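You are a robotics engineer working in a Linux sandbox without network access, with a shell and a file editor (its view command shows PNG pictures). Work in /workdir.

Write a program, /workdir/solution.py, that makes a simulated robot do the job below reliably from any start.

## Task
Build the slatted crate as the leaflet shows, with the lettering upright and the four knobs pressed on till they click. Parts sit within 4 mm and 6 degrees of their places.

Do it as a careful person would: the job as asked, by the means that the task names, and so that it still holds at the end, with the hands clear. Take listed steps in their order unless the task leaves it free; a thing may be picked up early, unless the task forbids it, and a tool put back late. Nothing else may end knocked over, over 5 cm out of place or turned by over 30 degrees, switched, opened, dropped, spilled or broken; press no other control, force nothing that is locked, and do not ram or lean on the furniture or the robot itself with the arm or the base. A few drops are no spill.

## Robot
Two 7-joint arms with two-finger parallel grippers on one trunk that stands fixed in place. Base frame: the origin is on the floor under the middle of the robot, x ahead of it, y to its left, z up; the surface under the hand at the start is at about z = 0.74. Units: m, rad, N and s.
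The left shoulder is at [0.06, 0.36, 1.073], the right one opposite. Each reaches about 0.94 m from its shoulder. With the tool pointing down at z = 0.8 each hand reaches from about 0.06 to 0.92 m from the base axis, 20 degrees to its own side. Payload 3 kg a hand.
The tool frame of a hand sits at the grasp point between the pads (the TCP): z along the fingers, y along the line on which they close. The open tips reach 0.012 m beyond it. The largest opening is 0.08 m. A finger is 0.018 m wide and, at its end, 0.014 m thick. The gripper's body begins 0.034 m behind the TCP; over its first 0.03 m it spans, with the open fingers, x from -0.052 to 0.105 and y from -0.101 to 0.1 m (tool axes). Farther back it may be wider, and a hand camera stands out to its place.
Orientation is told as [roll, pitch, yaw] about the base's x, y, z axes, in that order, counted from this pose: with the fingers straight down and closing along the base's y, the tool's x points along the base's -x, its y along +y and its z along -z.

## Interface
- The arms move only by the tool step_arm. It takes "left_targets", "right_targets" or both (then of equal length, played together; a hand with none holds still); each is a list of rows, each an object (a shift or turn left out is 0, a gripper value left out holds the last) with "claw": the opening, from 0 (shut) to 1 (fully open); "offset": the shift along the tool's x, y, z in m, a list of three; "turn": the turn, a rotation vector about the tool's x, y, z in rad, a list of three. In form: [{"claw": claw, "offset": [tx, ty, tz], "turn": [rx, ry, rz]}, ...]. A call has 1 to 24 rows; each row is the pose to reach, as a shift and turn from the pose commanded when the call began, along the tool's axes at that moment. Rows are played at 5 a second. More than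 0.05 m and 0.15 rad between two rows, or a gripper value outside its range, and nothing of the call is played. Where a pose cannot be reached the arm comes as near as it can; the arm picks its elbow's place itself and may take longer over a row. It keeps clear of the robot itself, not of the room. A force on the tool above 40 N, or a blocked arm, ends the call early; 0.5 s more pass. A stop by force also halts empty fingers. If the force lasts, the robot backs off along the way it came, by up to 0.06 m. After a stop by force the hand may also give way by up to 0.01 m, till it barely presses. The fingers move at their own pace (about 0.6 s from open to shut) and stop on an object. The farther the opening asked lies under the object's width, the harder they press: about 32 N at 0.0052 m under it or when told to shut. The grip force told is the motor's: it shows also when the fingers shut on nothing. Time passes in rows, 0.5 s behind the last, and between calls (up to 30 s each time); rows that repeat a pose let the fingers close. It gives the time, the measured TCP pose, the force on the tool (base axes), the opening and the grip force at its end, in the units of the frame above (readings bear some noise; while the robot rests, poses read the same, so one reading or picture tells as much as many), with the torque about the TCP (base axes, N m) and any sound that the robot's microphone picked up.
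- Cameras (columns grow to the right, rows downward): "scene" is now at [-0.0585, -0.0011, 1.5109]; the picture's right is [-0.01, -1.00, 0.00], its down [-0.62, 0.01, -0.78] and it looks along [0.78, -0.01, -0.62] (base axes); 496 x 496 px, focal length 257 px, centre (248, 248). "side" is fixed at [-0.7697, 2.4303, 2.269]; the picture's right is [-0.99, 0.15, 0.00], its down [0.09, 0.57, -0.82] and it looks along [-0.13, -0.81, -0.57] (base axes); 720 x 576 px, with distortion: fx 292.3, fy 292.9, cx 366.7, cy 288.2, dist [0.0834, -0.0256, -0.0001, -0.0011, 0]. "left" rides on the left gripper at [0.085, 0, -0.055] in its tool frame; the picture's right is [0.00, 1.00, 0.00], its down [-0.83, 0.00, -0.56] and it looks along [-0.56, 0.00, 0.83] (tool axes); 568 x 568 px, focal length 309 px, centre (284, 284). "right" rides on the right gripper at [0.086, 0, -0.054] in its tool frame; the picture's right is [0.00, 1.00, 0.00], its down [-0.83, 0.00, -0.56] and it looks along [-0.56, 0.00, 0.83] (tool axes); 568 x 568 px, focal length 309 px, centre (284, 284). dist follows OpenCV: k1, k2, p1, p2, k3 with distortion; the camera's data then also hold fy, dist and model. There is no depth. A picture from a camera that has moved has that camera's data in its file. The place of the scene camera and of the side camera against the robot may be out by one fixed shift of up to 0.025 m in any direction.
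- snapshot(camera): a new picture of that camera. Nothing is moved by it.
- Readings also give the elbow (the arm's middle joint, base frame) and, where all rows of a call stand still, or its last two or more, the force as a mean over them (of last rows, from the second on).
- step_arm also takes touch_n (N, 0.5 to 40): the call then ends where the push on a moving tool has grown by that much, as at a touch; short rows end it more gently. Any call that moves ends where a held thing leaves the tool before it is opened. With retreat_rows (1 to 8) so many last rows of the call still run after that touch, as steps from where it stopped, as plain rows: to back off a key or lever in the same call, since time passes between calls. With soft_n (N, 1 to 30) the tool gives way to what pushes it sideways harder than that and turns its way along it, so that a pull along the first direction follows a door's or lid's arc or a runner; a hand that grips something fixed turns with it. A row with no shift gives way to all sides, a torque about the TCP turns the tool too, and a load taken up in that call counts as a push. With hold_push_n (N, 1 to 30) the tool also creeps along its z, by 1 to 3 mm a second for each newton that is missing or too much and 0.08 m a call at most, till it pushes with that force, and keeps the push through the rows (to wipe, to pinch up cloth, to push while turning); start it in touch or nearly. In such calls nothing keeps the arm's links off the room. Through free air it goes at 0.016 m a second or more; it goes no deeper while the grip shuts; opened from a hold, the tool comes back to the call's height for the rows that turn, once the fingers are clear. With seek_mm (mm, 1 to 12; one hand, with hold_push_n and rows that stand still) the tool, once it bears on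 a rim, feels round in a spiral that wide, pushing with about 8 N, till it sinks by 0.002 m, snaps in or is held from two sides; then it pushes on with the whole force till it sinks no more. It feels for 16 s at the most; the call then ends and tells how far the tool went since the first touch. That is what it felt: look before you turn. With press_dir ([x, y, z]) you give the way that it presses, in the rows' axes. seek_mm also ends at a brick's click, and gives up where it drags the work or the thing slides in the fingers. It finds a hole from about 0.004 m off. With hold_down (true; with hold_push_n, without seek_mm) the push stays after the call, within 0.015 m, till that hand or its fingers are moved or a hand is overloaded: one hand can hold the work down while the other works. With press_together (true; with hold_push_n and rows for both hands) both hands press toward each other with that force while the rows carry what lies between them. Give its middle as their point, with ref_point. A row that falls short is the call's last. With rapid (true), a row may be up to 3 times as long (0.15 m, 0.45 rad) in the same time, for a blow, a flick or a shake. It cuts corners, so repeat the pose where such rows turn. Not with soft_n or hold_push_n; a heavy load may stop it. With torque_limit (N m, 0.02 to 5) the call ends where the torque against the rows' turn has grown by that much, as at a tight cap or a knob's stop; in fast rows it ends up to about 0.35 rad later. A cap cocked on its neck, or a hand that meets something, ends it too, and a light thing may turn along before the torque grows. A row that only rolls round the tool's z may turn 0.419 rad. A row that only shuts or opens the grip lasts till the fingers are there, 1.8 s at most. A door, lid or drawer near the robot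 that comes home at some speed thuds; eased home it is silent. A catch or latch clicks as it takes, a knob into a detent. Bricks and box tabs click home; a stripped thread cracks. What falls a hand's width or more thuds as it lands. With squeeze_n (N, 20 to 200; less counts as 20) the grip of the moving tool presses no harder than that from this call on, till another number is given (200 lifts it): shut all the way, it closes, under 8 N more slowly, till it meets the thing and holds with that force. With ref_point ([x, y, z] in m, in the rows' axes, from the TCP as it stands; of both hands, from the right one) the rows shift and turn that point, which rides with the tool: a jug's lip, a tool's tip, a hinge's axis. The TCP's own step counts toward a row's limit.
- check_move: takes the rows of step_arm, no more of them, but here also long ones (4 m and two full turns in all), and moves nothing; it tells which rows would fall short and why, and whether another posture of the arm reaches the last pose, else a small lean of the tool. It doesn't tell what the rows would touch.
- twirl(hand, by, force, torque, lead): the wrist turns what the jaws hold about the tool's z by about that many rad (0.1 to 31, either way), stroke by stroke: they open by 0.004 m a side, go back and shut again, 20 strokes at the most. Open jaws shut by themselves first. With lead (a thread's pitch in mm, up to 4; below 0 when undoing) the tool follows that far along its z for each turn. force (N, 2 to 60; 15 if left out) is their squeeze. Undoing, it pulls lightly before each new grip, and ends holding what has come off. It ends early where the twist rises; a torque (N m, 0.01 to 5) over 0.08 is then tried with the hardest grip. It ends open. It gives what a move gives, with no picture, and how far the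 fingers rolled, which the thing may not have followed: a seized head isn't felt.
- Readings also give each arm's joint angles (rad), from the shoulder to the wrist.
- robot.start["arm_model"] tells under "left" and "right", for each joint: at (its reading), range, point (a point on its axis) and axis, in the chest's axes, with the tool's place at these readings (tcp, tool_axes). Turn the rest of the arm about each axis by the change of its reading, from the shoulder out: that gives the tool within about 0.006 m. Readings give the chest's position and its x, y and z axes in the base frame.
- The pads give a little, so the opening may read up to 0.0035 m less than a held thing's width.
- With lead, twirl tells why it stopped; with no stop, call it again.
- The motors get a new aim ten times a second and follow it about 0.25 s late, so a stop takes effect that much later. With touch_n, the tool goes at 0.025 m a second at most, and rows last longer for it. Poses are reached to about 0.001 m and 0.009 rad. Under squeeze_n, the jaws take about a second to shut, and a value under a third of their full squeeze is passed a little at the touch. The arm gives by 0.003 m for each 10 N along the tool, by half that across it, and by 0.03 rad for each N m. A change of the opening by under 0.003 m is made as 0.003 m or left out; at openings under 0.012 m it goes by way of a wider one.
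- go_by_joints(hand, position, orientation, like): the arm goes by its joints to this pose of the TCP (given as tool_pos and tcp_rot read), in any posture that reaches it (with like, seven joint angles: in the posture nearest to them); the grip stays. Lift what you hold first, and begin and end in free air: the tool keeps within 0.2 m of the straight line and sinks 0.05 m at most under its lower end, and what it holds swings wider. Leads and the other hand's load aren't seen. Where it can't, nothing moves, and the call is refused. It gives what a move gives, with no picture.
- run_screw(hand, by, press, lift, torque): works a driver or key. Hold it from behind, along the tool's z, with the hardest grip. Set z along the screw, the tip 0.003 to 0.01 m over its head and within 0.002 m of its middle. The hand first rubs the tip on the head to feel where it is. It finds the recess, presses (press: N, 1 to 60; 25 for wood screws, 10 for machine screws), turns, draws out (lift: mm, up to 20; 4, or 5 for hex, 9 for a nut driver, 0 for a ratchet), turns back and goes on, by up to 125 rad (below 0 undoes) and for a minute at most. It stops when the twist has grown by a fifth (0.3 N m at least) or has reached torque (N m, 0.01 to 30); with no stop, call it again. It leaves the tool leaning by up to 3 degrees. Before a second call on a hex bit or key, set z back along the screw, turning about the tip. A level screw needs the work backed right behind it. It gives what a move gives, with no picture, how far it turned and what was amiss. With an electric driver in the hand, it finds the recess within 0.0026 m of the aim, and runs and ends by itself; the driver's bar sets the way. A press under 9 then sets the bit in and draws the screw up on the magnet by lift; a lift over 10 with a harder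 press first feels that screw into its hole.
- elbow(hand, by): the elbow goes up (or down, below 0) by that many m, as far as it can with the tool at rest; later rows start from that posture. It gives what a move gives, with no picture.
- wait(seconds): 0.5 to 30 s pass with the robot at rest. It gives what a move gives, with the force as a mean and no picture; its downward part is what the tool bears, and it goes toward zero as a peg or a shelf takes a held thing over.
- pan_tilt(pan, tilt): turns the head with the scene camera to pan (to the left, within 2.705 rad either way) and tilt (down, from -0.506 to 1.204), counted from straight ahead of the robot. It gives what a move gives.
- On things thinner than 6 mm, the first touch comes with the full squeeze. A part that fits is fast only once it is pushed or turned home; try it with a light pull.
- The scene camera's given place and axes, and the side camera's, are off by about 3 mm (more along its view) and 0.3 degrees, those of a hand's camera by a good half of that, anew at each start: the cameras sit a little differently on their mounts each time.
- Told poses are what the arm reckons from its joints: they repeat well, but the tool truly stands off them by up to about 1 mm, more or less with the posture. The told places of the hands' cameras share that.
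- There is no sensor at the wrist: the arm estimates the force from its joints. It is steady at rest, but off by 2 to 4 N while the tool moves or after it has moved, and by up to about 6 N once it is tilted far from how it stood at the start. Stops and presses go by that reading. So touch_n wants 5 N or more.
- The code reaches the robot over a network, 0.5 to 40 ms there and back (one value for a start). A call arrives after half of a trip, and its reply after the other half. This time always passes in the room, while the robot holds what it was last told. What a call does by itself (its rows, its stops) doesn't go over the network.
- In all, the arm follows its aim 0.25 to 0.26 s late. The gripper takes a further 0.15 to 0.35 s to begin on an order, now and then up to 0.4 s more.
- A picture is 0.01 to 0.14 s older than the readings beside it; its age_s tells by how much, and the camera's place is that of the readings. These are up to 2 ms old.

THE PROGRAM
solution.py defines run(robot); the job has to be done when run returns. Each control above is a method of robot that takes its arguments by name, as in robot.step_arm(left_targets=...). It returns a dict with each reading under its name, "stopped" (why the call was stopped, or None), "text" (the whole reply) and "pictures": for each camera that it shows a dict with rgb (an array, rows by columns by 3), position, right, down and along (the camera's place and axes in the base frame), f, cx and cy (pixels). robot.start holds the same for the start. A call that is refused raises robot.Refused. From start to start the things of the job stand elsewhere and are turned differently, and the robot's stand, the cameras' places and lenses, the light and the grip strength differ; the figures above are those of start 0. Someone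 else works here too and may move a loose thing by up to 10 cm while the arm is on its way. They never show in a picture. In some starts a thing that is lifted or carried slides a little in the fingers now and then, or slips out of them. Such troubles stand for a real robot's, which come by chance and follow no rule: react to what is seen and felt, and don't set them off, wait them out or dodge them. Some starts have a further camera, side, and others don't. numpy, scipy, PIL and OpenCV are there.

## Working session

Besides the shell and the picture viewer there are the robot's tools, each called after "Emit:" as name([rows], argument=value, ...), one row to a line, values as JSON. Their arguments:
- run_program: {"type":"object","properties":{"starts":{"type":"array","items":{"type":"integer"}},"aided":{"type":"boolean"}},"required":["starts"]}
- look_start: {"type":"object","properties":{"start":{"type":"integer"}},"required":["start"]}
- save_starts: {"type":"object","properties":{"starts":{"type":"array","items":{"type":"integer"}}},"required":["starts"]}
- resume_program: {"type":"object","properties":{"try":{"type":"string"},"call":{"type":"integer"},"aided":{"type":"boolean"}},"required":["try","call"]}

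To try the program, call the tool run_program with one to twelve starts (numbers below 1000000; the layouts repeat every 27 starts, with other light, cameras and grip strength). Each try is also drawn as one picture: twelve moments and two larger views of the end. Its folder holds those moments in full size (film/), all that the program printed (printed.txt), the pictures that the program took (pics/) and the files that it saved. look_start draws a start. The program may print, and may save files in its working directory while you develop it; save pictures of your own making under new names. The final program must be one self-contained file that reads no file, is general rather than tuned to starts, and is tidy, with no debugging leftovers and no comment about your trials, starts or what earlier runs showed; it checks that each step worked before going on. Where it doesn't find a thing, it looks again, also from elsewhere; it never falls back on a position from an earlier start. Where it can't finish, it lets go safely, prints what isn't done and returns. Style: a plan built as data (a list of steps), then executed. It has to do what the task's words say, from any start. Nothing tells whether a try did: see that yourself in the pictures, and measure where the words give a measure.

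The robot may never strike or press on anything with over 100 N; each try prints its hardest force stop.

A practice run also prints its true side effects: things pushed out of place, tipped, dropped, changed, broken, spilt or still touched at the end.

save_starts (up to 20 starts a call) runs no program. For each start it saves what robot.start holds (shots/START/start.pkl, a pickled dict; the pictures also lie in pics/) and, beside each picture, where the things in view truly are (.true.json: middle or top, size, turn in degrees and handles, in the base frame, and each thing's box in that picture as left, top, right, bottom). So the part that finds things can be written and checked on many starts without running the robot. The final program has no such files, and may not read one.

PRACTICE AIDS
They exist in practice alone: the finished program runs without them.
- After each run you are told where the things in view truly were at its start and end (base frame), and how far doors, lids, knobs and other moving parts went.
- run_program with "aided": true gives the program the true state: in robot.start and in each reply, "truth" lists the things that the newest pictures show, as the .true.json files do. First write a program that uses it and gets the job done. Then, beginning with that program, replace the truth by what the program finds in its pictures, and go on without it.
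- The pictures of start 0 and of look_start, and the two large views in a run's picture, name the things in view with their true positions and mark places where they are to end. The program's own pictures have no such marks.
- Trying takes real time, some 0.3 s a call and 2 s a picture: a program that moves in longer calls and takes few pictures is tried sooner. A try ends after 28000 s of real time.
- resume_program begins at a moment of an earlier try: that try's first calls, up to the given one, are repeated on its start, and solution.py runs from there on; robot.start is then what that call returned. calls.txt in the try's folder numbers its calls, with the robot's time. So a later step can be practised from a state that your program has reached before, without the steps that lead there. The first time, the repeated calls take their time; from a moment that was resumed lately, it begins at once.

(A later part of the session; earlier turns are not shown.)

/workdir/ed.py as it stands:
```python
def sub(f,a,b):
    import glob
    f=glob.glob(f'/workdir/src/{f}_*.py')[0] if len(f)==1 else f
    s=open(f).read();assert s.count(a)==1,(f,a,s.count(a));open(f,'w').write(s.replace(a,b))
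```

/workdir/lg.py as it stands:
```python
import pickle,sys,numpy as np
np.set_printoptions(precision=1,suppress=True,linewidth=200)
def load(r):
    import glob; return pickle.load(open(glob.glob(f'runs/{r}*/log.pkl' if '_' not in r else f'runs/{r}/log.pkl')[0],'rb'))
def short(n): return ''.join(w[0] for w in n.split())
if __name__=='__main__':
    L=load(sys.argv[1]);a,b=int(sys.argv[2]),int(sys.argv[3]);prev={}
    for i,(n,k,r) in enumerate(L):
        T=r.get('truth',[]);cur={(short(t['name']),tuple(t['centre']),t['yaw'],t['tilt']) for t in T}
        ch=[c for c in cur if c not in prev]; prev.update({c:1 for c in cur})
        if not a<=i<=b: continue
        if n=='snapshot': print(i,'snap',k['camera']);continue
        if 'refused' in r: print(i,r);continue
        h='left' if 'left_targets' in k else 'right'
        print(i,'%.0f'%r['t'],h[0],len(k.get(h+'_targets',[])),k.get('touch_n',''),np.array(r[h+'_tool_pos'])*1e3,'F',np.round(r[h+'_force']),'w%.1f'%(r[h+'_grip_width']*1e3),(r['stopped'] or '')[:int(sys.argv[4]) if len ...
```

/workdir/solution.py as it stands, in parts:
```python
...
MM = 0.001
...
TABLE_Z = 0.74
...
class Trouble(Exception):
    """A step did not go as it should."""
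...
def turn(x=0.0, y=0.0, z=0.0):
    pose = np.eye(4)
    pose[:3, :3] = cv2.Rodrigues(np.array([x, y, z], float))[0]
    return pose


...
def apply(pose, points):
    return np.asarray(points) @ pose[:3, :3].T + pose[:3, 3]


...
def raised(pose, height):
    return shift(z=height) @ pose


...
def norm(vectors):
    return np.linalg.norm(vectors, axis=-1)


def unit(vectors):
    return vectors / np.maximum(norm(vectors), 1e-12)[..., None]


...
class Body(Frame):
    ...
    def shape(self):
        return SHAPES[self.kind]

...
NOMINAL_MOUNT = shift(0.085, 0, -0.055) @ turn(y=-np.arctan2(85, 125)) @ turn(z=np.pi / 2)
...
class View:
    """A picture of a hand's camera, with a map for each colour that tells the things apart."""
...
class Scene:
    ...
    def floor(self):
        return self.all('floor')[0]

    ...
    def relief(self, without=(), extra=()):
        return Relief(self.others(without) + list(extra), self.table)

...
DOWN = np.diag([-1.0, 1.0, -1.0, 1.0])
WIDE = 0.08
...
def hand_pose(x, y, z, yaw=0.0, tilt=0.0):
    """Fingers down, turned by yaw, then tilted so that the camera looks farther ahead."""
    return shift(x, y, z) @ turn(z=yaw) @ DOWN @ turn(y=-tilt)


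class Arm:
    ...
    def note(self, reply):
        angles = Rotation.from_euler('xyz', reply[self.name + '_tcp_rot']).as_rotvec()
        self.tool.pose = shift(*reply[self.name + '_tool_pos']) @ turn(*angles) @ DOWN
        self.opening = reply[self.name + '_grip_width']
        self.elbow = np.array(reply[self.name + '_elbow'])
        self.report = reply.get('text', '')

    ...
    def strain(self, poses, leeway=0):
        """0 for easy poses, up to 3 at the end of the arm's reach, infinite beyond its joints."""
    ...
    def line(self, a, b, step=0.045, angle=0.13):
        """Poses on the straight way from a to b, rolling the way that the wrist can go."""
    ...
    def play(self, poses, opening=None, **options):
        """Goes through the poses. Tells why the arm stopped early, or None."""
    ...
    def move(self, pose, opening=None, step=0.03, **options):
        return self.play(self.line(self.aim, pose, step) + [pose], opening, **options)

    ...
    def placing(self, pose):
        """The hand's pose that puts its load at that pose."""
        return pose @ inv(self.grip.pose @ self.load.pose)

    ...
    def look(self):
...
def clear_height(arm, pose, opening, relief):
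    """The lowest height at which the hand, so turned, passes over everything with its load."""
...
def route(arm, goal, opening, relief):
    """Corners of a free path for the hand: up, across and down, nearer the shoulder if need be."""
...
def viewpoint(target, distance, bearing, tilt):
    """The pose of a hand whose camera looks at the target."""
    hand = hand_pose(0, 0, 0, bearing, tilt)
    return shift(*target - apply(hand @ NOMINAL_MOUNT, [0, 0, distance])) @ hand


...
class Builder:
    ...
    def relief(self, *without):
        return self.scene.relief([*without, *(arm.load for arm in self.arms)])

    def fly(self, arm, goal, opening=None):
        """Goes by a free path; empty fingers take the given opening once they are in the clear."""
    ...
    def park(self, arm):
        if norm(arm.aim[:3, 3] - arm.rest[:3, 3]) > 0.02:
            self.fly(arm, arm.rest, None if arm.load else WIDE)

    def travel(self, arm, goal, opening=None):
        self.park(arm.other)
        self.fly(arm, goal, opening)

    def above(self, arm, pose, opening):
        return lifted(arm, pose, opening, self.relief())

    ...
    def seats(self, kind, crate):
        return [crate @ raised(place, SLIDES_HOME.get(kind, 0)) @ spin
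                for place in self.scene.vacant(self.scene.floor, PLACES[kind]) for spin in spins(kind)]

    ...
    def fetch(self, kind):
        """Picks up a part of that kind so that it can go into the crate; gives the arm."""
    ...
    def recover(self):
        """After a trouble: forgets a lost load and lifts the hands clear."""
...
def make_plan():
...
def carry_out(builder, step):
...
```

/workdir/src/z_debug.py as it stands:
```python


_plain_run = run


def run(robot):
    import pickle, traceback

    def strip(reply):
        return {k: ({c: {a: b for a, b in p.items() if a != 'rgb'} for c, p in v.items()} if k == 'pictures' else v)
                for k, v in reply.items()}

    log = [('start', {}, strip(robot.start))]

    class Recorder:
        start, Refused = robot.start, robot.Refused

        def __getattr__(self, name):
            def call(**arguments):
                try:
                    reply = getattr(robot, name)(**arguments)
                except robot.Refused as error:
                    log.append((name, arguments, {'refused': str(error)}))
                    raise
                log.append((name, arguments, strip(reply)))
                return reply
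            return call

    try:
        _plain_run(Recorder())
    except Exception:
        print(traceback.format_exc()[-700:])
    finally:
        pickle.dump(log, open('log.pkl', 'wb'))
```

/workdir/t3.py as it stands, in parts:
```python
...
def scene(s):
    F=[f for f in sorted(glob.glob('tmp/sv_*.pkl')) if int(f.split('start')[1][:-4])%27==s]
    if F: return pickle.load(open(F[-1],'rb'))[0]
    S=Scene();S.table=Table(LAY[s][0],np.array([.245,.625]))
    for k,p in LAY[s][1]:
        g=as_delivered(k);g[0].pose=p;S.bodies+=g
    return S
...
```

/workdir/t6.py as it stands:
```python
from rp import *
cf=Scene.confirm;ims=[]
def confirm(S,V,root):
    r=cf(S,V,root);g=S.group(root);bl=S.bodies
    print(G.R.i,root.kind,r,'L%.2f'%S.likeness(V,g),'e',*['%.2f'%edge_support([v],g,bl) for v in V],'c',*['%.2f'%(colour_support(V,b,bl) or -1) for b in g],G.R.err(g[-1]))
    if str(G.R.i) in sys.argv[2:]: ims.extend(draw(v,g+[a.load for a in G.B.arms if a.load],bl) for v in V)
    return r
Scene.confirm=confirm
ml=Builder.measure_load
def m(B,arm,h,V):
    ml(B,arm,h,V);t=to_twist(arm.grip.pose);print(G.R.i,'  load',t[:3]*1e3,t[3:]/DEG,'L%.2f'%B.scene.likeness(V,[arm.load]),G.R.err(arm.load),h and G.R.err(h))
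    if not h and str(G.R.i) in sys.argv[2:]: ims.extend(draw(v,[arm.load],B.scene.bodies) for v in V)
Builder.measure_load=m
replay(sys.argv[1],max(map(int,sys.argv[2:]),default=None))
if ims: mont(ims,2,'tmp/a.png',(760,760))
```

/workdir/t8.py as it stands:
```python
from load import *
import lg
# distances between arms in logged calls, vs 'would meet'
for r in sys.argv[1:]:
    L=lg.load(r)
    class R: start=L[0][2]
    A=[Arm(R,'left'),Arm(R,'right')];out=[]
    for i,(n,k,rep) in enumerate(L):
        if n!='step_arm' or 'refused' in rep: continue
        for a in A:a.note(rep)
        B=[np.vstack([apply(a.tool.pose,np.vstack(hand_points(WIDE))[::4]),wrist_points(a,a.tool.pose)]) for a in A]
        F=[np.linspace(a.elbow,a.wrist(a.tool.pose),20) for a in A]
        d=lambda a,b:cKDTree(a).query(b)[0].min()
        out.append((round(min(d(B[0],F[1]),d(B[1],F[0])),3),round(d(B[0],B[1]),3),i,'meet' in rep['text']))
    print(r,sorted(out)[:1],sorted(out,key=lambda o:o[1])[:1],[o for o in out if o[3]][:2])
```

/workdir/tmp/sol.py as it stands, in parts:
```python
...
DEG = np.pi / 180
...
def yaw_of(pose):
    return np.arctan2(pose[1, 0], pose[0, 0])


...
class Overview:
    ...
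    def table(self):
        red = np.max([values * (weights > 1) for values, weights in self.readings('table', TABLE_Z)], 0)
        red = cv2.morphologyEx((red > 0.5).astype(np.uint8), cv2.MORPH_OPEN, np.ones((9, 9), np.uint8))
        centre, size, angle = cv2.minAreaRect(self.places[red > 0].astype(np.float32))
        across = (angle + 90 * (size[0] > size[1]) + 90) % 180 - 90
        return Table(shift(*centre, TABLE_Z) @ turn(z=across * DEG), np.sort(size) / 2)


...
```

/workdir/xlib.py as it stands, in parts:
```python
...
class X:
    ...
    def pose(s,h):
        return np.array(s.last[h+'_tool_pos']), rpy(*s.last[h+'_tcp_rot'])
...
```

Emit:
run_program(starts=[5,0,1,4], aided=true)

```text
start 5: the program ran to its end; ended at 884 s after 379 calls; force stops 0; side effects: kd knob2 is still touched; kd bar1 is still touched; picture: runs/014_start5/film.png
truly, at the start (base frame, m): slatted crate floor middle [0.705, 0.078, 0.752], turned -91.0 degrees; corner post middle [0.757, -0.181, 0.81], turned -96.0 degrees; corner post middle [0.75, -0.246, 0.81], turned -96.0 degrees; corner post middle [0.743, -0.312, 0.81], turned -96.0 degrees; corner post middle [0.736, -0.378, 0.81], turned -96.0 degrees; long plain slat middle [0.566, 0.339, 0.766], turned -93.0 degrees; long plain slat middle [0.604, 0.337, 0.766], turned -93.0 degrees; long green slat middle [0.642, 0.334, 0.766], turned -93.0 degrees; long green slat middle [0.68, 0.332, 0.766], turned -93.0 degrees; short plain slat middle [0.743, 0.388, 0.766], turned -91.0 degrees; short plain slat middle [0.781, 0.387, 0.766], turned -91.0 degrees; short green slat middle [0.819, 0.386, 0.766], turned -91.0 degrees; short green slat middle [0.857, 0.386, 0.766], turned -91.0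 degrees; carrying bar middle [0.662, -0.273, 0.746], turned -89.0 degrees; carrying bar middle [0.617, -0.18, 0.746], turned 90.0 degrees; post knob middle [0.691, -0.089, 0.75], turned -88.0 degrees
truly, at the end (base frame, m): slatted crate floor middle [0.622, 0.06, 0.752], turned -90.0 degrees; corner post middle [0.55, -0.049, 0.81], turned -90.0 degrees; corner post middle [0.696, -0.046, 0.836], turned -89.0 degrees; corner post middle [0.548, 0.167, 0.81], turned -89.0 degrees; corner post middle [0.694, 0.169, 0.81], turned 0.0 degrees; long plain slat middle [0.549, 0.06, 0.786], turned -90.0 degrees; long plain slat middle [0.695, 0.061, 0.786], turned -90.0 degrees; long green slat middle [0.549, 0.06, 0.83], turned -89.0 degrees; long green slat middle [0.695, 0.062, 0.83], turned -89.0 degrees; short plain slat middle [0.622, -0.049, 0.786], turned 0.0 degrees; short plain slat middle [0.621, 0.168, 0.786], turned 1.0 degrees; short green slat middle [0.622, -0.048, 0.83], turned 1.0 degrees; short green slat middle [0.62, 0.168, 0.83], turned 1.0 degrees; carrying bar middle [0.621, 0.168, 0.859], turned -179.0 degrees; carrying bar middle [0.624, -0.047, 0.887], turned 3.0 degrees; post knob middle [0.691, -0.089, 0.75], turned -88.0 degrees
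fit knob 1: the knob does not go into its place
fit knob 1: the knob does not go into its place
fit knob 1: the floor is not where it was
Not done: fit knob 1, fit knob 2, fit knob 3, fit knob 4, take the hands away

start 0: the program ran to its end; ended at 184 s after 87 calls; force stops 0; side effects: kd post1 is still touched; picture: runs/014_start0/film.png
truly, at the start (base frame, m): slatted crate floor middle [0.729, 0.048, 0.752], turned -92.0 degrees; corner post middle [0.773, -0.152, 0.81], turned -89.0 degrees; corner post middle [0.774, -0.218, 0.81], turned -89.0 degrees; corner post middle [0.775, -0.284, 0.81], turned -89.0 degrees; corner post middle [0.775, -0.35, 0.81], turned -89.0 degrees; long plain slat middle [0.578, 0.348, 0.766], turned -101.0 degrees; long plain slat middle [0.615, 0.341, 0.766], turned -101.0 degrees; long green slat middle [0.653, 0.334, 0.766], turned -101.0 degrees; long green slat middle [0.69, 0.327, 0.766], turned -101.0 degrees; short plain slat middle [0.76, 0.385, 0.766], turned -85.0 degrees; short plain slat middle [0.797, 0.389, 0.766], turned -85.0 degrees; short green slat middle [0.835, 0.392, 0.766], turned -85.0 degrees; short green slat middle [0.873, 0.396, 0.766], turned -85.0 degrees; carrying bar middle [0.594, -0.412, 0.746], turned 42.0 degrees; carrying bar middle [0.661, -0.202, 0.746], turned -92.0 degrees; post knob middle [0.596, 0.113, 0.75], turned -15.0 degrees
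truly, at the end (base frame, m): slatted crate floor middle [0.656, 0.046, 0.752], turned -73.0 degrees; corner post middle [0.618, -0.079, 0.81], turned -71.0 degrees; corner post middle [0.596, 0.06, 0.844], turned -76.0 degrees; corner post middle [0.775, -0.284, 0.81], turned -89.0 degrees; corner post middle [0.775, -0.35, 0.81], turned -89.0 degrees; long plain slat middle [0.578, 0.348, 0.766], turned -101.0 degrees; long plain slat middle [0.615, 0.341, 0.766], turned -101.0 degrees; long green slat middle [0.653, 0.334, 0.766], turned -101.0 degrees; long green slat middle [0.69, 0.327, 0.766], turned -101.0 degrees; short plain slat middle [0.76, 0.385, 0.766], turned -85.0 degrees; short plain slat middle [0.797, 0.389, 0.766], turned -85.0 degrees; short green slat middle [0.835, 0.392, 0.766], turned -85.0 degrees; short green slat middle [0.873, 0.396, 0.766], turned -85.0 degrees; carrying bar middle [0.594, -0.412, 0.746], turned 42.0 degrees; carrying bar middle [0.661, -0.202, 0.746], turned -92.0 degrees; post knob middle [0.769, 0.252, 0.75], turned -44.0 degrees
fit post 2: the right hand was stopped on its way: the arm fell short
fit post 2: the right hand was stopped on its way: the arm fell short
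fit post 2: the right hand was stopped on its way: the arm fell short
Not done: fit post 2, fit post 3, fit post 4, fit long plain slat 1, fit long plain slat 2, fit short plain slat 1, fit short plain slat 2, fit long green slat 1, fit long green slat 2, fit short green slat 1, fit short green slat 2, fit bar 1, fit bar 2, fit knob 1, fit knob 2, fit knob 3, fit knob 4, take the hands away

start 1: the program ran to its end; ended at 806 s after 351 calls; force stops 0; side effects: kd knob2 is still touched; kd bar0 is still touched; picture: runs/014_start1/film.png
truly, at the start (base frame, m): slatted crate floor middle [0.653, 0.123, 0.752], turned 80.0 degrees; corner post middle [0.796, -0.066, 0.81], turned -90.0 degrees; corner post middle [0.796, -0.132, 0.81], turned -90.0 degrees; corner post middle [0.796, -0.198, 0.81], turned -90.0 degrees; corner post middle [0.796, -0.264, 0.81], turned -90.0 degrees; long plain slat middle [0.574, 0.454, 0.766], turned -97.0 degrees; long plain slat middle [0.612, 0.45, 0.766], turned -97.0 degrees; long green slat middle [0.65, 0.445, 0.766], turned -97.0 degrees; long green slat middle [0.688, 0.44, 0.766], turned -97.0 degrees; short plain slat middle [0.789, 0.481, 0.766], turned -104.0 degrees; short plain slat middle [0.825, 0.471, 0.766], turned -104.0 degrees; short green slat middle [0.862, 0.462, 0.766], turned -104.0 degrees; short green slat middle [0.899, 0.452, 0.766], turned -104.0 degrees; carrying bar middle [0.654, -0.324, 0.746], turned 84.0 degrees; carrying bar middle [0.853, -0.371, 0.746], turned 165.0 degrees; post knob middle [0.733, -0.141, 0.75], turned 79.0 degrees
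truly, at the end (base frame, m): slatted crate floor middle [0.61, 0.012, 0.752], turned 88.0 degrees; corner post middle [0.687, 0.117, 0.81], turned -92.0 degrees; corner post middle [0.679, -0.102, 0.837], turned -88.0 degrees; corner post middle [0.531, -0.093, 0.81], turned -92.0 degrees; corner post middle [0.541, 0.123, 0.81], turned -92.0 degrees; long plain slat middle [0.537, 0.015, 0.786], turned -93.0 degrees; long plain slat middle [0.682, 0.01, 0.786], turned -92.0 degrees; long green slat middle [0.536, 0.015, 0.83], turned -93.0 degrees; long green slat middle [0.682, 0.01, 0.83], turned -92.0 degrees; short plain slat middle [0.604, -0.099, 0.788], turned -5.0 degrees; short plain slat middle [0.614, 0.12, 0.786], turned -2.0 degrees; short green slat middle [0.603, -0.098, 0.832], turned -4.0 degrees; short green slat middle [0.615, 0.12, 0.83], turned 178.0 degrees; carrying bar middle [0.607, -0.099, 0.887], turned -1.0 degrees; carrying bar middle [0.615, 0.12, 0.859], turned 178.0 degrees; post knob middle [0.733, -0.141, 0.75], turned 79.0 degrees
fit knob 1: the knob does not go into its place
fit knob 1: the floor is not where it was
fit knob 1: the floor is not where it was
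Not done: fit knob 1, fit knob 2, fit knob 3, fit knob 4, take the hands away

start 4: the program ran to its end; ended at 194 s after 82 calls; force stops 0; side effects: kd post3 is still touched; picture: runs/014_start4/film.png
truly, at the start (base frame, m): slatted crate floor middle [0.722, 0.088, 0.752], turned -87.0 degrees; corner post middle [0.796, -0.166, 0.81], turned -90.0 degrees; corner post middle [0.796, -0.232, 0.81], turned -90.0 degrees; corner post middle [0.796, -0.298, 0.81], turned -90.0 degrees; corner post middle [0.796, -0.364, 0.81], turned -90.0 degrees; long plain slat middle [0.581, 0.38, 0.766], turned -88.0 degrees; long plain slat middle [0.619, 0.381, 0.766], turned -88.0 degrees; long green slat middle [0.657, 0.383, 0.766], turned -88.0 degrees; long green slat middle [0.695, 0.384, 0.766], turned -88.0 degrees; short plain slat middle [0.802, 0.362, 0.766], turned -88.0 degrees; short plain slat middle [0.84, 0.363, 0.766], turned -88.0 degrees; short green slat middle [0.878, 0.364, 0.766], turned -88.0 degrees; short green slat middle [0.916, 0.366, 0.766], turned -88.0 degrees; carrying bar middle [0.617, -0.434, 0.746], turned -43.0 degrees; carrying bar middle [0.627, -0.233, 0.746], turned 33.0 degrees; post knob middle [0.631, -0.133, 0.75], turned 74.0 degrees
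truly, at the end (base frame, m): slatted crate floor middle [0.657, 0.049, 0.752], turned -74.0 degrees; corner post middle [0.796, -0.166, 0.81], turned -90.0 degrees; corner post middle [0.616, -0.075, 0.81], turned -73.0 degrees; corner post middle [0.557, 0.133, 0.81], turned -74.0 degrees; corner post middle [0.756, -0.035, 0.845], turned 16.0 degrees; long plain slat middle [0.581, 0.38, 0.766], turned -88.0 degrees; long plain slat middle [0.619, 0.381, 0.766], turned -88.0 degrees; long green slat middle [0.657, 0.383, 0.766], turned -88.0 degrees; long green slat middle [0.695, 0.384, 0.766], turned -88.0 degrees; short plain slat middle [0.802, 0.362, 0.766], turned -88.0 degrees; short plain slat middle [0.84, 0.363, 0.766], turned -88.0 degrees; short green slat middle [0.878, 0.364, 0.766], turned -88.0 degrees; short green slat middle [0.916, 0.366, 0.766], turned -88.0 degrees; carrying bar middle [0.617, -0.434, 0.746], turned -43.0 degrees; carrying bar middle [0.627, -0.233, 0.746], turned 33.0 degrees; post knob middle [0.631, -0.133, 0.75], turned 74.0 degrees
fit post 3: the left hand was stopped on its way: the arm fell short
fit post 3: the left hand was stopped on its way: the arm fell short
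fit post 3: the left hand was stopped on its way: the arm fell short
Not done: fit post 3, fit post 4, fit long plain slat 1, fit long plain slat 2, fit short plain slat 1, fit short plain slat 2, fit long green slat 1, fit long green slat 2, fit short green slat 1, fit short green slat 2, fit bar 1, fit bar 2, fit knob 1, fit knob 2, fit knob 3, fit knob 4, take the hands away
```

```bash
cd /workdir; cat > short.py <<'E'
import lg,sys
for r in sys.argv[1:]:
    L=lg.load(r);c=0
    for i,(n,k,rep) in enumerate(L):
        for l in rep.get('text','').split('\n'):
            if ('out of reach' in l or 'sound' in l or 'click' in l or 'thud' in l or 'microph' in l) and c<8: print(r,i,l[:230]);c+=1
E
python short.py 014_start0 014_start4 014_start5 014_start1; python t8.py 014_start0 014_start4 014_start5 014_start1| sed 's/np.float64//g'; python lg.py 014_start5 281 305 60
```

```text
014_start0 79 right hand out of reach, approached as far as the arm can: row 11 (row 11: joint 1 at its end (1 is at the shoulder); short by 0.006 m and 0.0 rad)
014_start0 82 right hand out of reach, approached as far as the arm can: row 3 (row 3: joint 1 at its end (1 is at the shoulder); short by 0.039 m and 0.035 rad)
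014_start0 85 right hand out of reach, approached as far as the arm can: row 3 (row 3: joint 1 at its end (1 is at the shoulder); short by 0.039 m and 0.035 rad)
014_start4 70 left hand out of reach, approached as far as the arm can: row 12 (row 12: the arm would meet the other arm; short by 0.02 m and 0.035 rad)
014_start4 75 left hand out of reach, approached as far as the arm can: row 12 (row 12: the arm would meet the other arm; short by 0.02 m and 0.035 rad)
014_start4 80 left hand out of reach, approached as far as the arm can: row 12 (row 12: the arm would meet the other arm; short by 0.02 m and 0.035 rad)
014_start0 [((0.14), (0.062), 57, False)] [((0.141), (0.062), 56, False)] []
014_start4 [((0.145), (0.065), 30, False)] [((0.19), (0.059), 42, False)] [((0.156), (0.081), 70, True), ((0.156), (0.081), 75, True)]
014_start5 [((0.109), (0.101), 124, False)] [((0.162), (0.049), 299, False)] []
014_start1 [((0.142), (0.067), 110, False)] [((0.163), (0.053), 297, False)] []
281 631 r 7 7 [713.4 -35.2 882.3] F [-1.  0.  1.] w23.0 stopped in row 7 (right hand): the force on the tool changed
282 635 r 14 28 [714.  -34.5 880.7] F [-3. -1. 20.] w23.0  cb[641, -41, 859]5/0 cp[713, -35, 810]-85/1
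283 636 r 4  [712.6 -35.7 894.7] F [-0.  1. -2.] w23.0  sps[639, -41, 786]5/0 cp[712, -35, 824]-85/0 lps[703, 74, 786]-85/0
284 snap right
285 snap left
286 645 r 2  [713.5 -34.7 900.3] F [-2. -1. -1.] w23.0  sgs[639, -42, 830]4/0 cb[640, -40, 878]5/1 cp[712, -36, 829]-85/1
287 647 r 7 7 [713.5 -35.4 880.8] F [-2.  2.  4.] w23.0 
288 650 r 12 28 [715.4 -34.3 880.7] F [-5.  0. 19.] w23.0  cb[641, -40, 860]5/0 cp[567, -47, 810]-85/1 lgs[704, 73, 830]-85/1
289 651 r 4  [712.5 -35.7 895.2] F [-2.  1. -0.] w23.0  cb[639, -42, 873]5/1 cp[712, -35, 825]-84/0
290 snap right
291 snap left
292 660 r 2  [711.1 -35.5 900.2] F [-1.  0. -0.] w23.0  cp[566, -47, 810]-85/0 lgs[557, 60, 830]-85/0 sps[638, -41, 786]5/0
293 662 r 7 7 [710.5 -35.9 881. ] F [ 1. -0.  2.] w23.0  cb[638, -41, 859]5/0 lgs[702, 73, 830]-85/1 cp[711, -35, 810]-85/1
294 665 r 12 28 [712.  -34.4 880.6] F [-0. -0. 19.] w23.0  cb[639, -41, 859]5/0 cp[712, -35, 810]-84/0
295 666 r 4  [710.  -36.5 895.3] F [-1. -0. -2.] w23.0  lps[702, 73, 786]-86/0 lps[557, 61, 786]-85/0 cb[637, -42, 872]5/1
296 snap right
297 snap left
298 675 r 2  [710.5 -34.1 900.4] F [-1.  2. -1.] w23.0  sgs[637, -41, 830]4/0 cp[710, -36, 830]-84/1 cb[638, -40, 878]4/1
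299 677 r 7 7 [711.  -34.8 880.8] F [-1.  1.  1.] w23.0  cb[638, -40, 859]5/0 cp[711, -35, 810]-84/0
300 680 r 12 28 [712.5 -34.  880.4] F [-3. -0. 18.] w23.0  cp[711, -35, 810]-84/1 lgs[702, 73, 830]-86/1 cb[639, -40, 859]5/0
301 682 r 4  [709.5 -35.2 896.4] F [-0.  1. -1.] w23.0  cp[710, -35, 826]-84/1 cb[637, -40, 873]5/1
302 684 l 8  [709.7 157.8 997.1] F [0. 1. 1.] w80.0  lgs[556, 61, 830]-85/0 cb[637, -41, 872]5/2 cp[710, -35, 825]-84/1
303 snap right
304 snap left
305 693 r 2  [709.9 -37.5 900.4] F [-2.  1.  1.] w23.0  sps[637, -42, 786]4/0 lgs[701, 73, 830]-86/0 cb[637, -42, 877]4/1
```

```bash
cd /workdir && python lg.py 014_start5 270 281 60; python -c "
import lg,numpy as np,collections
L=lg.load('014_start5')
for i in (281,282):
  print([l for l in L[i][2]['text'].split('\n') if not l.startswith(('left','chest','head','right_j','right_e'))],L[i][2]['stopped'])
ks=collections.Counter()
for r in ('014_start5','014_start1','013_start8'):
  for n,k,rep in lg.load(r): ks.update(x for x in rep if 'stopped in' not in x)
print([k for k in ks if not k.startswith(('left_','right_'))])
"; python lg.py 014_start1 284 300 60
```

```text
270 604 r 3  [ 638.5 -475.3  799.7] F [-1.  1.  1.] w41.0 
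271 snap right
272 606 r 3  [ 638.4 -476.4  778.7] F [-2.  1.  1.] w41.0 
273 607 r 6 7 [ 638.7 -476.7  755.8] F [-2.  1.  2.] w41.0 
274 609 r 3  [ 638.8 -476.6  755.9] F [-2.  1.  2.] w23.0 
275 611 r 6  [ 638.1 -476.6  783.2] F [-1.  0.  0.] w23.0 
276 616 r 24  [713.  -34.6 906.1] F [-3. -1.  2.] w23.0 
277 620 l 17  [ 712.9  126.3 1044.3] F [2. 1. 0.] w80.0 
278 snap right
279 snap left
280 629 r 2  [713.  -35.8 901. ] F [-2.  2.  0.] w23.0 
281 631 r 7 7 [713.4 -35.2 882.3] F [-1.  0.  1.] w23.0 stopped in row 7 (right hand): the force on the tool changed
['t: 631.4', 'right_tool_pos: [0.7134, -0.0352, 0.8823]', 'right_tcp_rot: [0.002, -0.009, 1.139]', 'right_force: [-1.1, 0.3, 1.1]', 'right_wrist_torque: [0.23, -0.23, 0.0]', 'right_grip_width: 0.023', 'right_finger_force: 45.1', "right joints allow a turn about the tool's z of: [3.142, -3.142]", "stopped in row 7 (right hand): the force on the tool changed by as much as was asked; the commanded pose now lies on the row's line, as far along as the tool got"] stopped in row 7 (right hand): the force on the tool changed by as much as was asked; the commanded pose now lies on the row's line, as far along as the tool got
['t: 634.7', 'right_tool_pos: [0.714, -0.0345, 0.8807]', 'right_tcp_rot: [-0.002, -0.016, 1.141]', 'right_force: [-3.4, -1.1, 19.5]', 'right_wrist_torque: [0.27, -0.2, 0.0]', 'right_grip_width: 0.023', 'right_finger_force: 44.8', "right joints allow a turn about the tool's z of: [3.142, -3.316]", 'heard: snap'] None
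['stopped', 'text', 't', 'chest position', 'chest axes', 'head pan, tilt', 'truth', 'pictures', 'arm_model', "right joints allow a turn about the tool's z of", "left joints allow a turn about the tool's z of", 'taken', 'heard']
284 628 r 7 7 [694.2 -89.5 881.6] F [1. 1. 5.] w23.0  cb[622, -91, 859]1/0
285 632 r 13 28 [694.8 -89.  879. ] F [-0.  2. 21.] w23.0 
286 633 r 4  [692.8 -91.9 894.2] F [ 2. -0. -2.] w23.0  sgs[620, -92, 830]1/1 sps[620, -92, 786]1/0 cb[615, 124, 859]-179/0
287 snap right
288 snap left
289 642 r 2  [694.3 -89.3 899.1] F [ 1.  0. -1.] w23.0  cp[694, -90, 830]-87/0 lgs[690, 19, 830]-89/0 cb[622, -91, 878]1/0
290 643 r 7 7 [694.7 -88.9 879. ] F [ 0. -0.  4.] w23.0  sgs[621, -91, 830]1/0 lgs[691, 19, 830]-89/0 cp[694, -89, 810]-88/0
291 646 r 12 28 [695.5 -88.4 878.9] F [-3. -1. 20.] w22.9  lgs[691, 19, 830]-88/1 cp[695, -89, 810]-88/1
292 648 r 4  [694.2 -89.9 893.9] F [ 1.  1. -2.] w22.9  cp[694, -90, 825]-87/0 cb[621, -92, 873]1/1
293 snap right
294 snap left
295 656 r 2  [692.7 -90.6 899.9] F [ 2.  1. -1.] w22.9  cb[620, -93, 879]1/1 cp[693, -91, 831]-87/0 lps[690, 19, 786]-89/0
296 658 r 7 7 [692.4 -90.4 879.6] F [1. 2. 3.] w22.9  cp[547, -93, 810]-88/0 cp[693, -90, 811]-86/1 cb[620, -92, 859]1/1
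297 661 r 12 28 [693.8 -88.7 878.9] F [-1. -1. 20.] w22.9  cb[620, -92, 859]2/0 cp[694, -89, 810]-86/0 sgs[620, -91, 830]1/0
298 662 r 4  [691.9 -91.7 895.8] F [ 1.  1. -4.] w22.9  lps[689, 18, 786]-89/0 sps[617, -93, 786]1/0 scf[616, 16, 752]91/0
299 665 l 8  [692.9 101.3 997.1] F [-1. -2.  1.] w79.7  cp[691, -91, 827]-87/1
300 snap right
```

```bash
cd /workdir && python -c "
import lg,numpy as np
np.set_printoptions(precision=2)
L=lg.load('014_start0')
print(np.array(L[0][2]['arm_model']['right']['range']).T)
print(np.array(L[0][2]['arm_model']['right']['axis'])[:2])
for i in range(56,87):
  n,k,r=L[i]
  if 'right_targets' in k: print(i,np.array(r['right_tool_pos']),np.array(r['right_tcp_rot']),np.array(r['right_joint angles']),np.array(r['right_elbow']))
L=lg.load('014_start4');r=L[70][2]
for h in ('left','right'): print(np.array(r[h+'_tool_pos']),np.array(r[h+'_tcp_rot']),np.array(r[h+'_joint angles']),np.array(r[h+'_elbow']))
"
```

```text
[[-2.86 -1.73 -2.86  0.1  -2.86 -0.58 -3.65]
 [ 2.86  1.73  2.86  3.04  2.86  3.12  2.08]]
[[ 0.    0.    1.  ]
 [-0.26  0.96  0.  ]]
56 [ 0.65 -0.06  0.85] [ 0.   -0.    1.53] [ 0.59  0.64 -0.13  1.75  0.12  0.76 -1.13] [ 0.28 -0.23  1.28]
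57 [ 0.65 -0.06  0.85] [-0.    0.    1.53] [ 0.59  0.64 -0.13  1.75  0.12  0.76 -1.13] [ 0.28 -0.23  1.28]
58 [ 0.65 -0.06  0.87] [-0.    0.    1.53] [ 0.59  0.59 -0.13  1.75  0.1   0.8  -1.12] [ 0.27 -0.23  1.29]
59 [ 0.47 -0.41  1.05] [0.  0.  0.6] [ 0.32 -0.41 -0.42  2.52 -0.19  1.02 -0.57] [ 0.01 -0.41  1.39]
69 [ 0.44 -0.16  0.9 ] [-0.   -0.56  0.78] [ 1.99 -0.32 -1.46  2.88  0.55 -0.28 -0.91] [ 0.17 -0.41  1.38]
73 [ 0.77 -0.22  0.89] [-0.   -0.    1.58] [ 2.71 -1.01 -2.21  1.37 -0.83  1.16 -0.99] [ 0.36 -0.42  1.2 ]
75 [ 0.77 -0.22  0.87] [-0.   -0.    1.58] [ 2.71 -1.04 -2.23  1.37 -0.85  1.14 -0.98] [ 0.36 -0.42  1.19]
76 [ 0.77 -0.22  0.85] [-0.   -0.    1.58] [ 2.73 -1.08 -2.25  1.36 -0.87  1.11 -0.97] [ 0.36 -0.42  1.18]
77 [ 0.77 -0.22  0.85] [-0.   -0.    1.58] [ 2.72 -1.08 -2.25  1.36 -0.87  1.11 -0.97] [ 0.36 -0.42  1.18]
78 [ 0.77 -0.22  0.88] [-0.   -0.    1.58] [ 2.71 -1.04 -2.21  1.37 -0.86  1.15 -0.98] [ 0.36 -0.43  1.19]
79 [0.6  0.06 0.88] [-0.    0.    1.81] [ 2.86 -1.51 -1.59  1.57 -1.51  1.55 -0.52] [ 0.39 -0.37  1.09]
81 [0.6  0.06 0.88] [-0.   -0.    1.81] [ 2.85 -1.51 -1.59  1.57 -1.51  1.54 -0.53] [ 0.39 -0.37  1.09]
82 [0.6  0.06 0.88] [-0.   -0.    1.81] [ 2.85 -1.51 -1.59  1.57 -1.51  1.54 -0.53] [ 0.39 -0.37  1.09]
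84 [0.6  0.06 0.88] [-0.   -0.    1.81] [ 2.85 -1.51 -1.59  1.57 -1.51  1.54 -0.53] [ 0.39 -0.37  1.09]
85 [0.6  0.06 0.88] [-0.   -0.    1.81] [ 2.85 -1.51 -1.59  1.58 -1.51  1.55 -0.52] [ 0.39 -0.37  1.09]
[0.66 0.12 0.99] [-0.01 -0.33 -1.02] [ 0.71  0.31 -0.39  1.97  0.51  0.7  -1.04] [0.21 0.27 1.35]
[ 0.76 -0.03  0.88] [0.   0.   1.85] [-2.18 -1.19  2.16  1.08  0.93  1.29 -1.75] [ 0.29 -0.14  1.15]
```

```bash
cd /workdir && python -c "
import lg
L=lg.load('013_start8')
for t in L[252][2]['truth']:
  if 'bar' in t['name']: print(t)
print(L[252][2].get('heard'))
import collections
for r in ('014_start5','014_start1','013_start8'): print([(i,l[2]['heard']) for i,l in enumerate(lg.load(r)) if 'heard' in l[2]])
"; python - <<'E'
import pickle,sys
sys.path.insert(0,'/workdir')
from load import *
for f in glob.glob('/workdir/tmp/sv_*.pkl'):
    s=pickle.load(open(f,'rb'))[0];print(f[-14:],s.table.pose[:2,3],s.table.half,yaw_of(s.table.pose)/DEG)
E
cat t4.py dry.sh; python t6.py 014_start1 | tail -42
```

```text
{'name': 'carrying bar', 'centre': [0.666, -0.268, 0.753], 'size': [0.18, 0.026, 0.012], 'yaw': -105.0, 'tilt': 90, 'foot_top_z': [0.74, 0.766]}
{'name': 'carrying bar', 'centre': [0.601, -0.308, 0.746], 'size': [0.18, 0.026, 0.012], 'yaw': 96.0, 'tilt': 0, 'foot_top_z': [0.74, 0.752]}
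None
[(282, 'snap'), (372, 'pop'), (373, 'snap')]
[(285, 'snap')]
[]
012_start8.pkl [0.75 0.05] [0.24 0.63] 0.0
# planning dry run with an ideal robot and no pictures
from t3 import *
import traceback
class Mock:
    class Refused(Exception): pass
    def __init__(s):
        s.start=R.start;s.state=dict(R.start);s.n=0;s.rows=0
    def step_arm(s,**k):
        s.n+=1
        for a in s.B.arms:
            rows=k.get(a.name+'_targets')
            if not rows: continue
            s.rows+=len(rows);prev=np.eye(4)
            for r in rows:
                P=from_twist(np.r_[r['offset'],r['turn']]);dd=to_twist(inv(prev)@P);prev=P
                assert norm(dd[:3])<0.05 and norm(dd[3:])<0.15,dd
            P=a.aim@P
            s.state[a.name+'_tool_pos']=P[:3,3];s.state[a.name+'_tcp_rot']=Rotation.from_matrix((P@DOWN)[:3,:3]).as_euler('xyz')
            if 'claw' in r: s.state[a.name+'_grip_width']=r['claw']*.08 or s.w
        s.state['text']='click';return s.state
def dry(s,verbose=False):
    M=Mock();B=M.B=Builder(M);o=[]
    def survey(self):
        self.scene=scene(s);self.homes={b:b.pose for b in self.scene.bodies};self.spot=work_spot(self.scene,self.arms)
    Builder.survey=survey;Builder.refind=Builder.check=Builder.measure_load=lambda *a:None;Arm.look=lambda s:None;Scene.discover=lambda *a:False
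    th,sl,pd=B.take_hold,B.slide,B.put_down
    def take(w):
        M.w=w.grasp.width
        if w.cost>2.2 or verbose: o.append('%s:%s%.1f/%.1f'%(''.join(x[0] for x in w.part.kind.split()),w.arm.name[0],w.grasp.cost,w.cost))
        th(w)
    def slide(t,g):
        if apart(t.pose,g,t.shape)>.008:o.append('[%s %s]'%(t.kind[0],d(B.homes[t],g)))
        sl(t,g)
    def put(w): o.append('>'+w.part.kind[0]);pd(w)
    rk=B.rake
    def rake(p,c):
        a=p.pose;r=rk(p,c);o.append('rake(%s)'%d(a,p.pose));return r
    B.rake=rake
    B.take_hold,B.slide,B.put_down=take,slide,put
    t=time.time()
    try:
        for st in make_plan(): getattr(B,st.action.__name__)(*st.arguments)
    except Trouble as e: o.append('FAIL %s: %s'%(st.title,e)); verbose and traceback.print_exc()
    print(s,*o,'| calls',M.n,'rows',M.rows,'t%d'%(time.time()-t),flush=True)
    return B
if __name__=='__main__':
    for s in map(int,sys.argv[1:]): dry(s,len(sys.argv)==2)
cd /workdir; export OMP_NUM_THREADS=1 OPENBLAS_NUM_THREADS=1; python t4.py $(seq 0 2 26) > tmp/o1 & sleep 2; python t4.py $(seq 1 2 26) > tmp/o2; wait; cat tmp/o1 tmp/o2 | sort -n
185 floor True L0.84 e 0.76 0.92 c 1.00 1.00 1.00 1.00 1.00 1.00 1.00 1.00 1.00 [ 0.6 -0.2 -0.1]
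185   load [-0.3  0.3  0.4] [-0.1 -0.1  0. ] L0.80 [ 0.5 -0.3  0.6] [ 0.1 -0.1 -0.2]
193 long rack True L0.97 e 0.97 c 0.81 1.00 [-0.2 -0.3 -0. ]
201 floor True L0.72 e 0.75 0.87 c 1.00 1.00 1.00 1.00 0.86 1.00 1.00 0.81 1.00 1.00 [ 0.8 -0.3  0.1]
201   load [-0.1  0.2 -0.4] [-0.   0.4 -0.1] L0.78 [-0.5 -0.5  0.8] [ 0.1 -0.4  0.3]
210 short rack True L0.79 e 0.83 c 0.58 0.93 1.00 [-0.4  0.4  0.1]
219 floor True L0.65 e 0.68 0.79 c 1.00 0.97 -1.00 1.00 0.98 1.00 1.00 0.92 0.82 0.99 1.00 [ 0.4 -0.5  0.3]
219   load [-0.4  0.1 -0.1] [-0.   0.2 -0.1] L0.81 [-0.3 -0.3  0. ] [-0.1 -0.5  0.2]
226 short rack True L0.90 e 0.90 c 0.77 1.00 [ 0.2 -0.2 -0.2]
235 floor True L0.65 e 0.73 0.88 c 0.99 0.94 0.99 1.00 1.00 1.00 0.99 0.78 0.73 1.00 1.00 -1.00 [-1.4  1.2  0.1]
235   load [-0.6  0.1  0. ] [-0.  -0.2 -0.1] L0.74 [0.3 0.7 0.3] [-0.1  0.1  0.3]
242 bar True L0.93 e 0.97 c 0.96 [ 0.   0.5 -0.3]
250 floor True L0.64 e 0.68 0.76 c 0.99 1.00 0.95 1.00 1.00 -1.00 1.00 0.99 0.78 1.00 0.97 0.90 1.00 [-0.5  0.9 -0.1]
250   load [-0.3  0.1 -0.2] [-0.1  0.2  0. ] L0.71 [ 0.8 -0.2 -0.1] [ 0.9 -0.1 -0.1]
257 bar True L0.96 e 0.98 c 0.98 [ 0.5  0.7 -0.3]
266 floor True L0.58 e 0.67 0.80 c 1.00 1.00 0.86 0.99 1.00 0.88 1.00 0.74 0.68 1.00 1.00 0.71 0.92 0.78 [ 1.5  0.4 -0.8]
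266   load [-0.1  0.2 -0.4] [-0.  -0.  -0.1] L0.84 [ 0.1  0.1 -0.5] [ 0.9 -0.2 -0.4]
274 knob True L0.74 e 0.74 c 1.00 [ -13.2 -128.4    0.2]
282 floor True L0.68 e 0.82 0.89 c 1.00 0.99 0.99 1.00 1.00 1.00 0.99 0.63 0.92 1.00 1.00 0.94 0.96 0.88 0.88 [-0.6  0.2  0.1]
282   load [-1.9  0.1  1.1] [ 0.  -0.6  0. ] L0.56 [-37.   54.1 147.1] [-0.1  0.1  0.1]
288 floor True L0.59 e 0.69 0.83 c 0.96 0.99 1.00 1.00 -1.00 0.93 0.96 0.63 0.92 1.00 1.00 0.95 0.95 0.86 0.64 [  1.1   2.  -13.9]
288   load [-1.3 -0.  -0.1] [-0.  -2.6  0. ] L0.60 [-39.5  50.4 139. ] [0.1 0.  0.2]
294 floor True L0.57 e 0.65 0.84 c 0.96 -1.00 1.00 1.00 -1.00 0.94 -1.00 0.62 0.95 1.00 1.00 0.96 0.96 0.88 0.63 [  0.7   1.3 -13.3]
294   load [-1.3 -0.  -0.2] [-0.1 -3.4  0. ] L0.58 [-38.2  52.3 138.8] [ 0.3 -0.1  0.5]
301 floor True L0.49 e 0.62 0.82 c 0.95 -1.00 1.00 1.00 -1.00 0.92 -1.00 0.68 0.92 1.00 1.00 0.92 0.98 0.92 0.47 [ -0.2   0.9 -16. ]
301   load [-1.7  0.1  0.2] [-0.1 -5.   0. ] L0.59 [-40.3  50.9 140.2] [1.  0.2 0.2]
307 floor True L0.51 e 0.64 0.79 c 0.96 -1.00 1.00 0.93 0.99 0.92 -1.00 0.67 0.95 1.00 1.00 0.95 0.99 0.93 0.52 [ -1.7  -1.1 -15.1]
307   load [-1.6  0.2  0.2] [-0.1 -4.8  0. ] L0.64 [-43.5  50.  137.9] [ 0.5 -0.2 -0.1]
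fit knob 1: the knob does not go into its place
318 floor False L0.37 e 0.56 0.61 c 0.94 1.00 1.00 0.96 -1.00 0.86 0.92 0.63 0.95 1.00 1.00 0.91 0.97 0.91 0.39 [  0.8   0.9 -24. ]
fit knob 1: the floor is not where it was
325 floor True L0.46 e 0.65 0.79 c 0.95 1.00 1.00 0.96 -1.00 0.86 0.91 0.67 0.95 1.00 1.00 0.93 0.99 0.90 0.39 [ -0.   -0.  -25.2]
325   load [-1.2  0.1 -0.1] [-0.  -5.9  0. ] L0.58 [-46.7  46.4 149.5] [-0.3 -0.1 -0.2]
331 floor True L0.56 e 0.69 0.81 c 0.98 -1.00 1.00 0.98 -1.00 0.93 -1.00 0.66 0.99 1.00 1.00 0.93 0.99 0.92 0.58 [ -1.1   1.8 -13.1]
331   load [-1.2  0.2  0.1] [-0.1 -6.8  0. ] L0.65 [-47.4  45.2 137.6] [ 0.2 -0.1  0.1]
337 floor True L0.51 e 0.66 0.80 c 0.97 -1.00 1.00 0.98 -1.00 0.92 -1.00 0.65 0.99 1.00 1.00 0.93 0.99 0.92 0.50 [  1.2   0.5 -14.8]
337   load [-1.5  0.2  0.2] [-0.1 -6.   0. ] L0.63 [-48.1  45.4 139.1] [-0.2  0.5  0.3]
343 floor True L0.53 e 0.65 0.81 c 0.98 -1.00 1.00 0.98 -1.00 0.93 -1.00 0.65 1.00 1.00 1.00 0.93 0.99 0.93 0.54 [  0.7   1.7 -14.2]
343   load [-1.6  0.2  0.3] [-0.1 -8.  -0. ] L0.57 [-51.4  43.6 139. ] [0.7 0.1 0.7]
349 floor False L0.20 e 0.39 0.27 c 0.96 0.99 0.90 0.70 -1.00 0.89 -1.00 0.55 0.51 0.98 1.00 0.85 1.00 0.93 0.38 [  1.7   3.6 -26.9]
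fit knob 1: the floor is not where it was
Not done: fit knob 1, fit knob 2, fit knob 3, fit knob 4, take the hands away
```

```bash
cd /workdir && cp -r src tmp/src014 && python - <<'E'
from ed import sub
sub('d',"self.rest = hand_pose(0.47, 0.41 * self.side, 1.05, -0.6 * self.side)","self.rest = hand_pose(0.66, 0.5 * self.side, 1.02, -0.5 * self.side)")
sub('d',"""        self.report = reply.get('text', '')
""","""        self.twisted = abs(reply[self.name + '_joint angles'][2]) > 1.3
        self.heard += str(reply.get('heard', ''))
""")
sub('d',"""        self.other = self.load = self.grasp = None
""","""        self.other = self.load = self.grasp = None
        self.heard = ''
""")
sub('d',"""    def set_fingers(self""","""    def untwist(self):
        \"\"\"Turns the upper arm back about itself, the hand staying where it is.\"\"\"
        angles = Rotation.from_matrix((self.aim @ DOWN)[:3, :3]).as_euler('xyz')
        self.note(self.robot.go_by_joints(hand=self.name, position=self.aim[:3, 3].tolist(),
                                          orientation=angles.tolist(), like=[0, 0, 0, 2.1, 0, 1, 0]))
        self.aim = self.tool.pose

    def set_fingers(self""")
sub('f',"""    def park(self, arm):
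        if norm""","""    def park(self, arm):
        if arm.twisted:
            self.fly(arm, hand_pose(0.62, 0.36 * arm.side, 1.06))
            arm.untwist()
        if norm""")
sub('f',"""        self.park(arm.other)
        self.fly(arm, goal, opening)
""","""        self.park(arm.other)
        if arm.twisted:
            self.park(arm)
        self.fly(arm, goal, opening)
""")
sub('f',"""        if pose is not None and norm(pose[:3, 3] - arm.other.aim[:3, 3]) > 0.02:
            self.fly(arm.other, pose, WIDE)
        return [arm.look(), arm.other.look()]
""","""        if pose is not None:
            with suppress(OutOfReach):
                self.fly(arm.other, pose, WIDE)
        views = [arm.look(), arm.other.look()]
        self.park(arm.other)
        return views

    def look_closely(self, arm, point):
        views = []
        for pose in circuit(arm, point, self.relief()):
            with suppress(OutOfReach):
                self.travel(arm, pose, WIDE)
            views.append(arm.look())
        return views
""")
sub('f',"""            raise Trouble(f'the {arm.name} hand was stopped on its way: {stopped}')""","""            raise Trouble(f'the {arm.name} hand met something on its way')""")
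sub('d',"""                return 'the arm fell short'
""","""                raise OutOfReach(f'the {self.name} hand fell short')
""")
sub('d',"""            if norm(miss[:3]) > 8 * MM or norm(miss[3:]) > 0.08:""","""            if 'out of reach' in reply['text'] and (norm(miss[:3]) > 4 * MM or norm(miss[3:]) > 0.04):""")
sub('e',"raise Trouble(f'the {arm.name} hand has no free way')","raise OutOfReach(f'the {arm.name} hand has no free way')")
sub('a','''class Dropped(''','''class OutOfReach(Trouble):
    """A hand cannot get where it should."""


class Dropped(''')
sub('a',"from functools","from contextlib import suppress\nfrom functools")
sub('f',"""        arm.move(raised(seated, -12 * MM), step=0.001, touch_n=28)
        return 'click' in arm.report
""","""        \"\"\"Presses a knob on, harder if need be. Tells whether it snapped home.\"\"\"
        for depth, force in ((12 * MM, 22), (24 * MM, 33)):
            arm.move(raised(seated, -depth), step=0.0015, touch_n=force)
            if 'snap' in arm.heard or 'click' in arm.heard:
                return True
        return False
""")
sub('f',"""            arm.move(raised(over, -6 * MM), step=0.01)
""","""            arm.move(raised(over, -6 * MM), step=0.01)
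            arm.heard = ''
""")
sub('e','''def slides(''','''def circuit(arm, point, relief, count=5):
    """Poses from which a hand's camera sees the point from all the sides that it can get to."""
    poses = [viewpoint(point, distance, bearing * DEG, tilt * DEG) for bearing in range(-150, 151, 30)
             for distance in (0.25, 0.29, 0.33) for tilt in (-25, -10, 5)]
    poses = [pose for pose in poses if arm.strain(pose) < 2 and clear_height(arm, pose, WIDE, relief) < pose[2, 3]]
    sides = [unit(apply(pose, NOMINAL_MOUNT[:3, 3]) - point) for pose in poses]
    chosen = []
    for _ in range(min(count, len(poses))):
        chosen.append(np.argmax([min((norm(side - sides[i]) for i in chosen), default=side[2]).round(3)
                                 for side in sides]))
    return [poses[i] for i in sorted(set(chosen))]


def slides(''')
E
cat > tmp/x_drops.py <<'E'


def run(robot):
    B = Builder(robot)
    rng = np.random.default_rng(int(abs(robot.start['left_tool_pos'][0]) * 1e4))
    for step in make_plan()[:5]:
        carry_out(B, step)
    import pickle, copy
    out = []
    kinds = ['post', 'long plain slat', 'short plain slat', 'knob', 'bar', 'post', 'long green slat', 'knob', 'short green slat', 'bar', 'knob', 'long plain slat']
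    for n, kind in enumerate(kinds):
        try:
            arm = B.fetch(kind)
            if not arm:
                continue
            part = arm.load
            goal = min((arm.placing(s) for s in B.seats(kind, B.scene.floor.pose)), key=lambda p: arm.strain(p) + rng.random())
            corners = [arm.aim] + route(arm, B.above(arm, goal, arm.opening), arm.opening, B.relief())
            poses = [p for a, b in zip(corners, corners[1:]) for p in arm.line(a, b, 0.03)]
            k = int(rng.integers(1, len(poses) + 1))
            arm.play(poses[:k] + [poses[k - 1] @ turn(*rng.normal(0, 0.04, 3))])
        except Dropped as t:
            arm = next(a for a in B.arms if a.load); part = arm.load
            print('natural', t)
        except Trouble as t:
            print(kind, t); B.recover(); continue
        last = part.world
        B.scene.bodies.remove(part); arm.load = None
        arm.set_fingers(WIDE)
        try:
            views = B.look_closely(arm, np.r_[apply(last, part.shape.middle)[:2], TABLE_Z + 0.02])
        except Trouble as t:
            print(kind, t); B.recover(); continue
        truth = robot.wait(seconds=0.5).get('truth')
        out.append(dict(kind=kind, last=last, truth=truth, heard=arm.heard, table=tuple(B.scene.table),
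                        bodies=[(b.kind, b.pose, B.scene.bodies.index(b.parent) if b.parent else None) for b in B.scene.bodies],
                        views=[(v.image.round().astype('u1'), v.raw, v.tool.pose, v.mount.pose, [(h.kind, h.world) for h in v.hands]) for v in views]))
        pickle.dump(out, open('drops.pkl', 'wb'))
    print(len(out), 'drops')


_vi = View.__init__


def _init(self, picture, *a):
    _vi(self, picture, *a)
    self.raw = dict(picture, rgb=np.asarray(picture['rgb'], 'u1'))


View.__init__ = _init
E
sed -i "s/(v.image.round().astype('u1'), v.raw/(v.raw/" tmp/x_drops.py; cat src/[a-y]_*.py tmp/x_drops.py src/z_debug.py > solution.py; python -m py_compile solution.py
```

```text
(no output)
```

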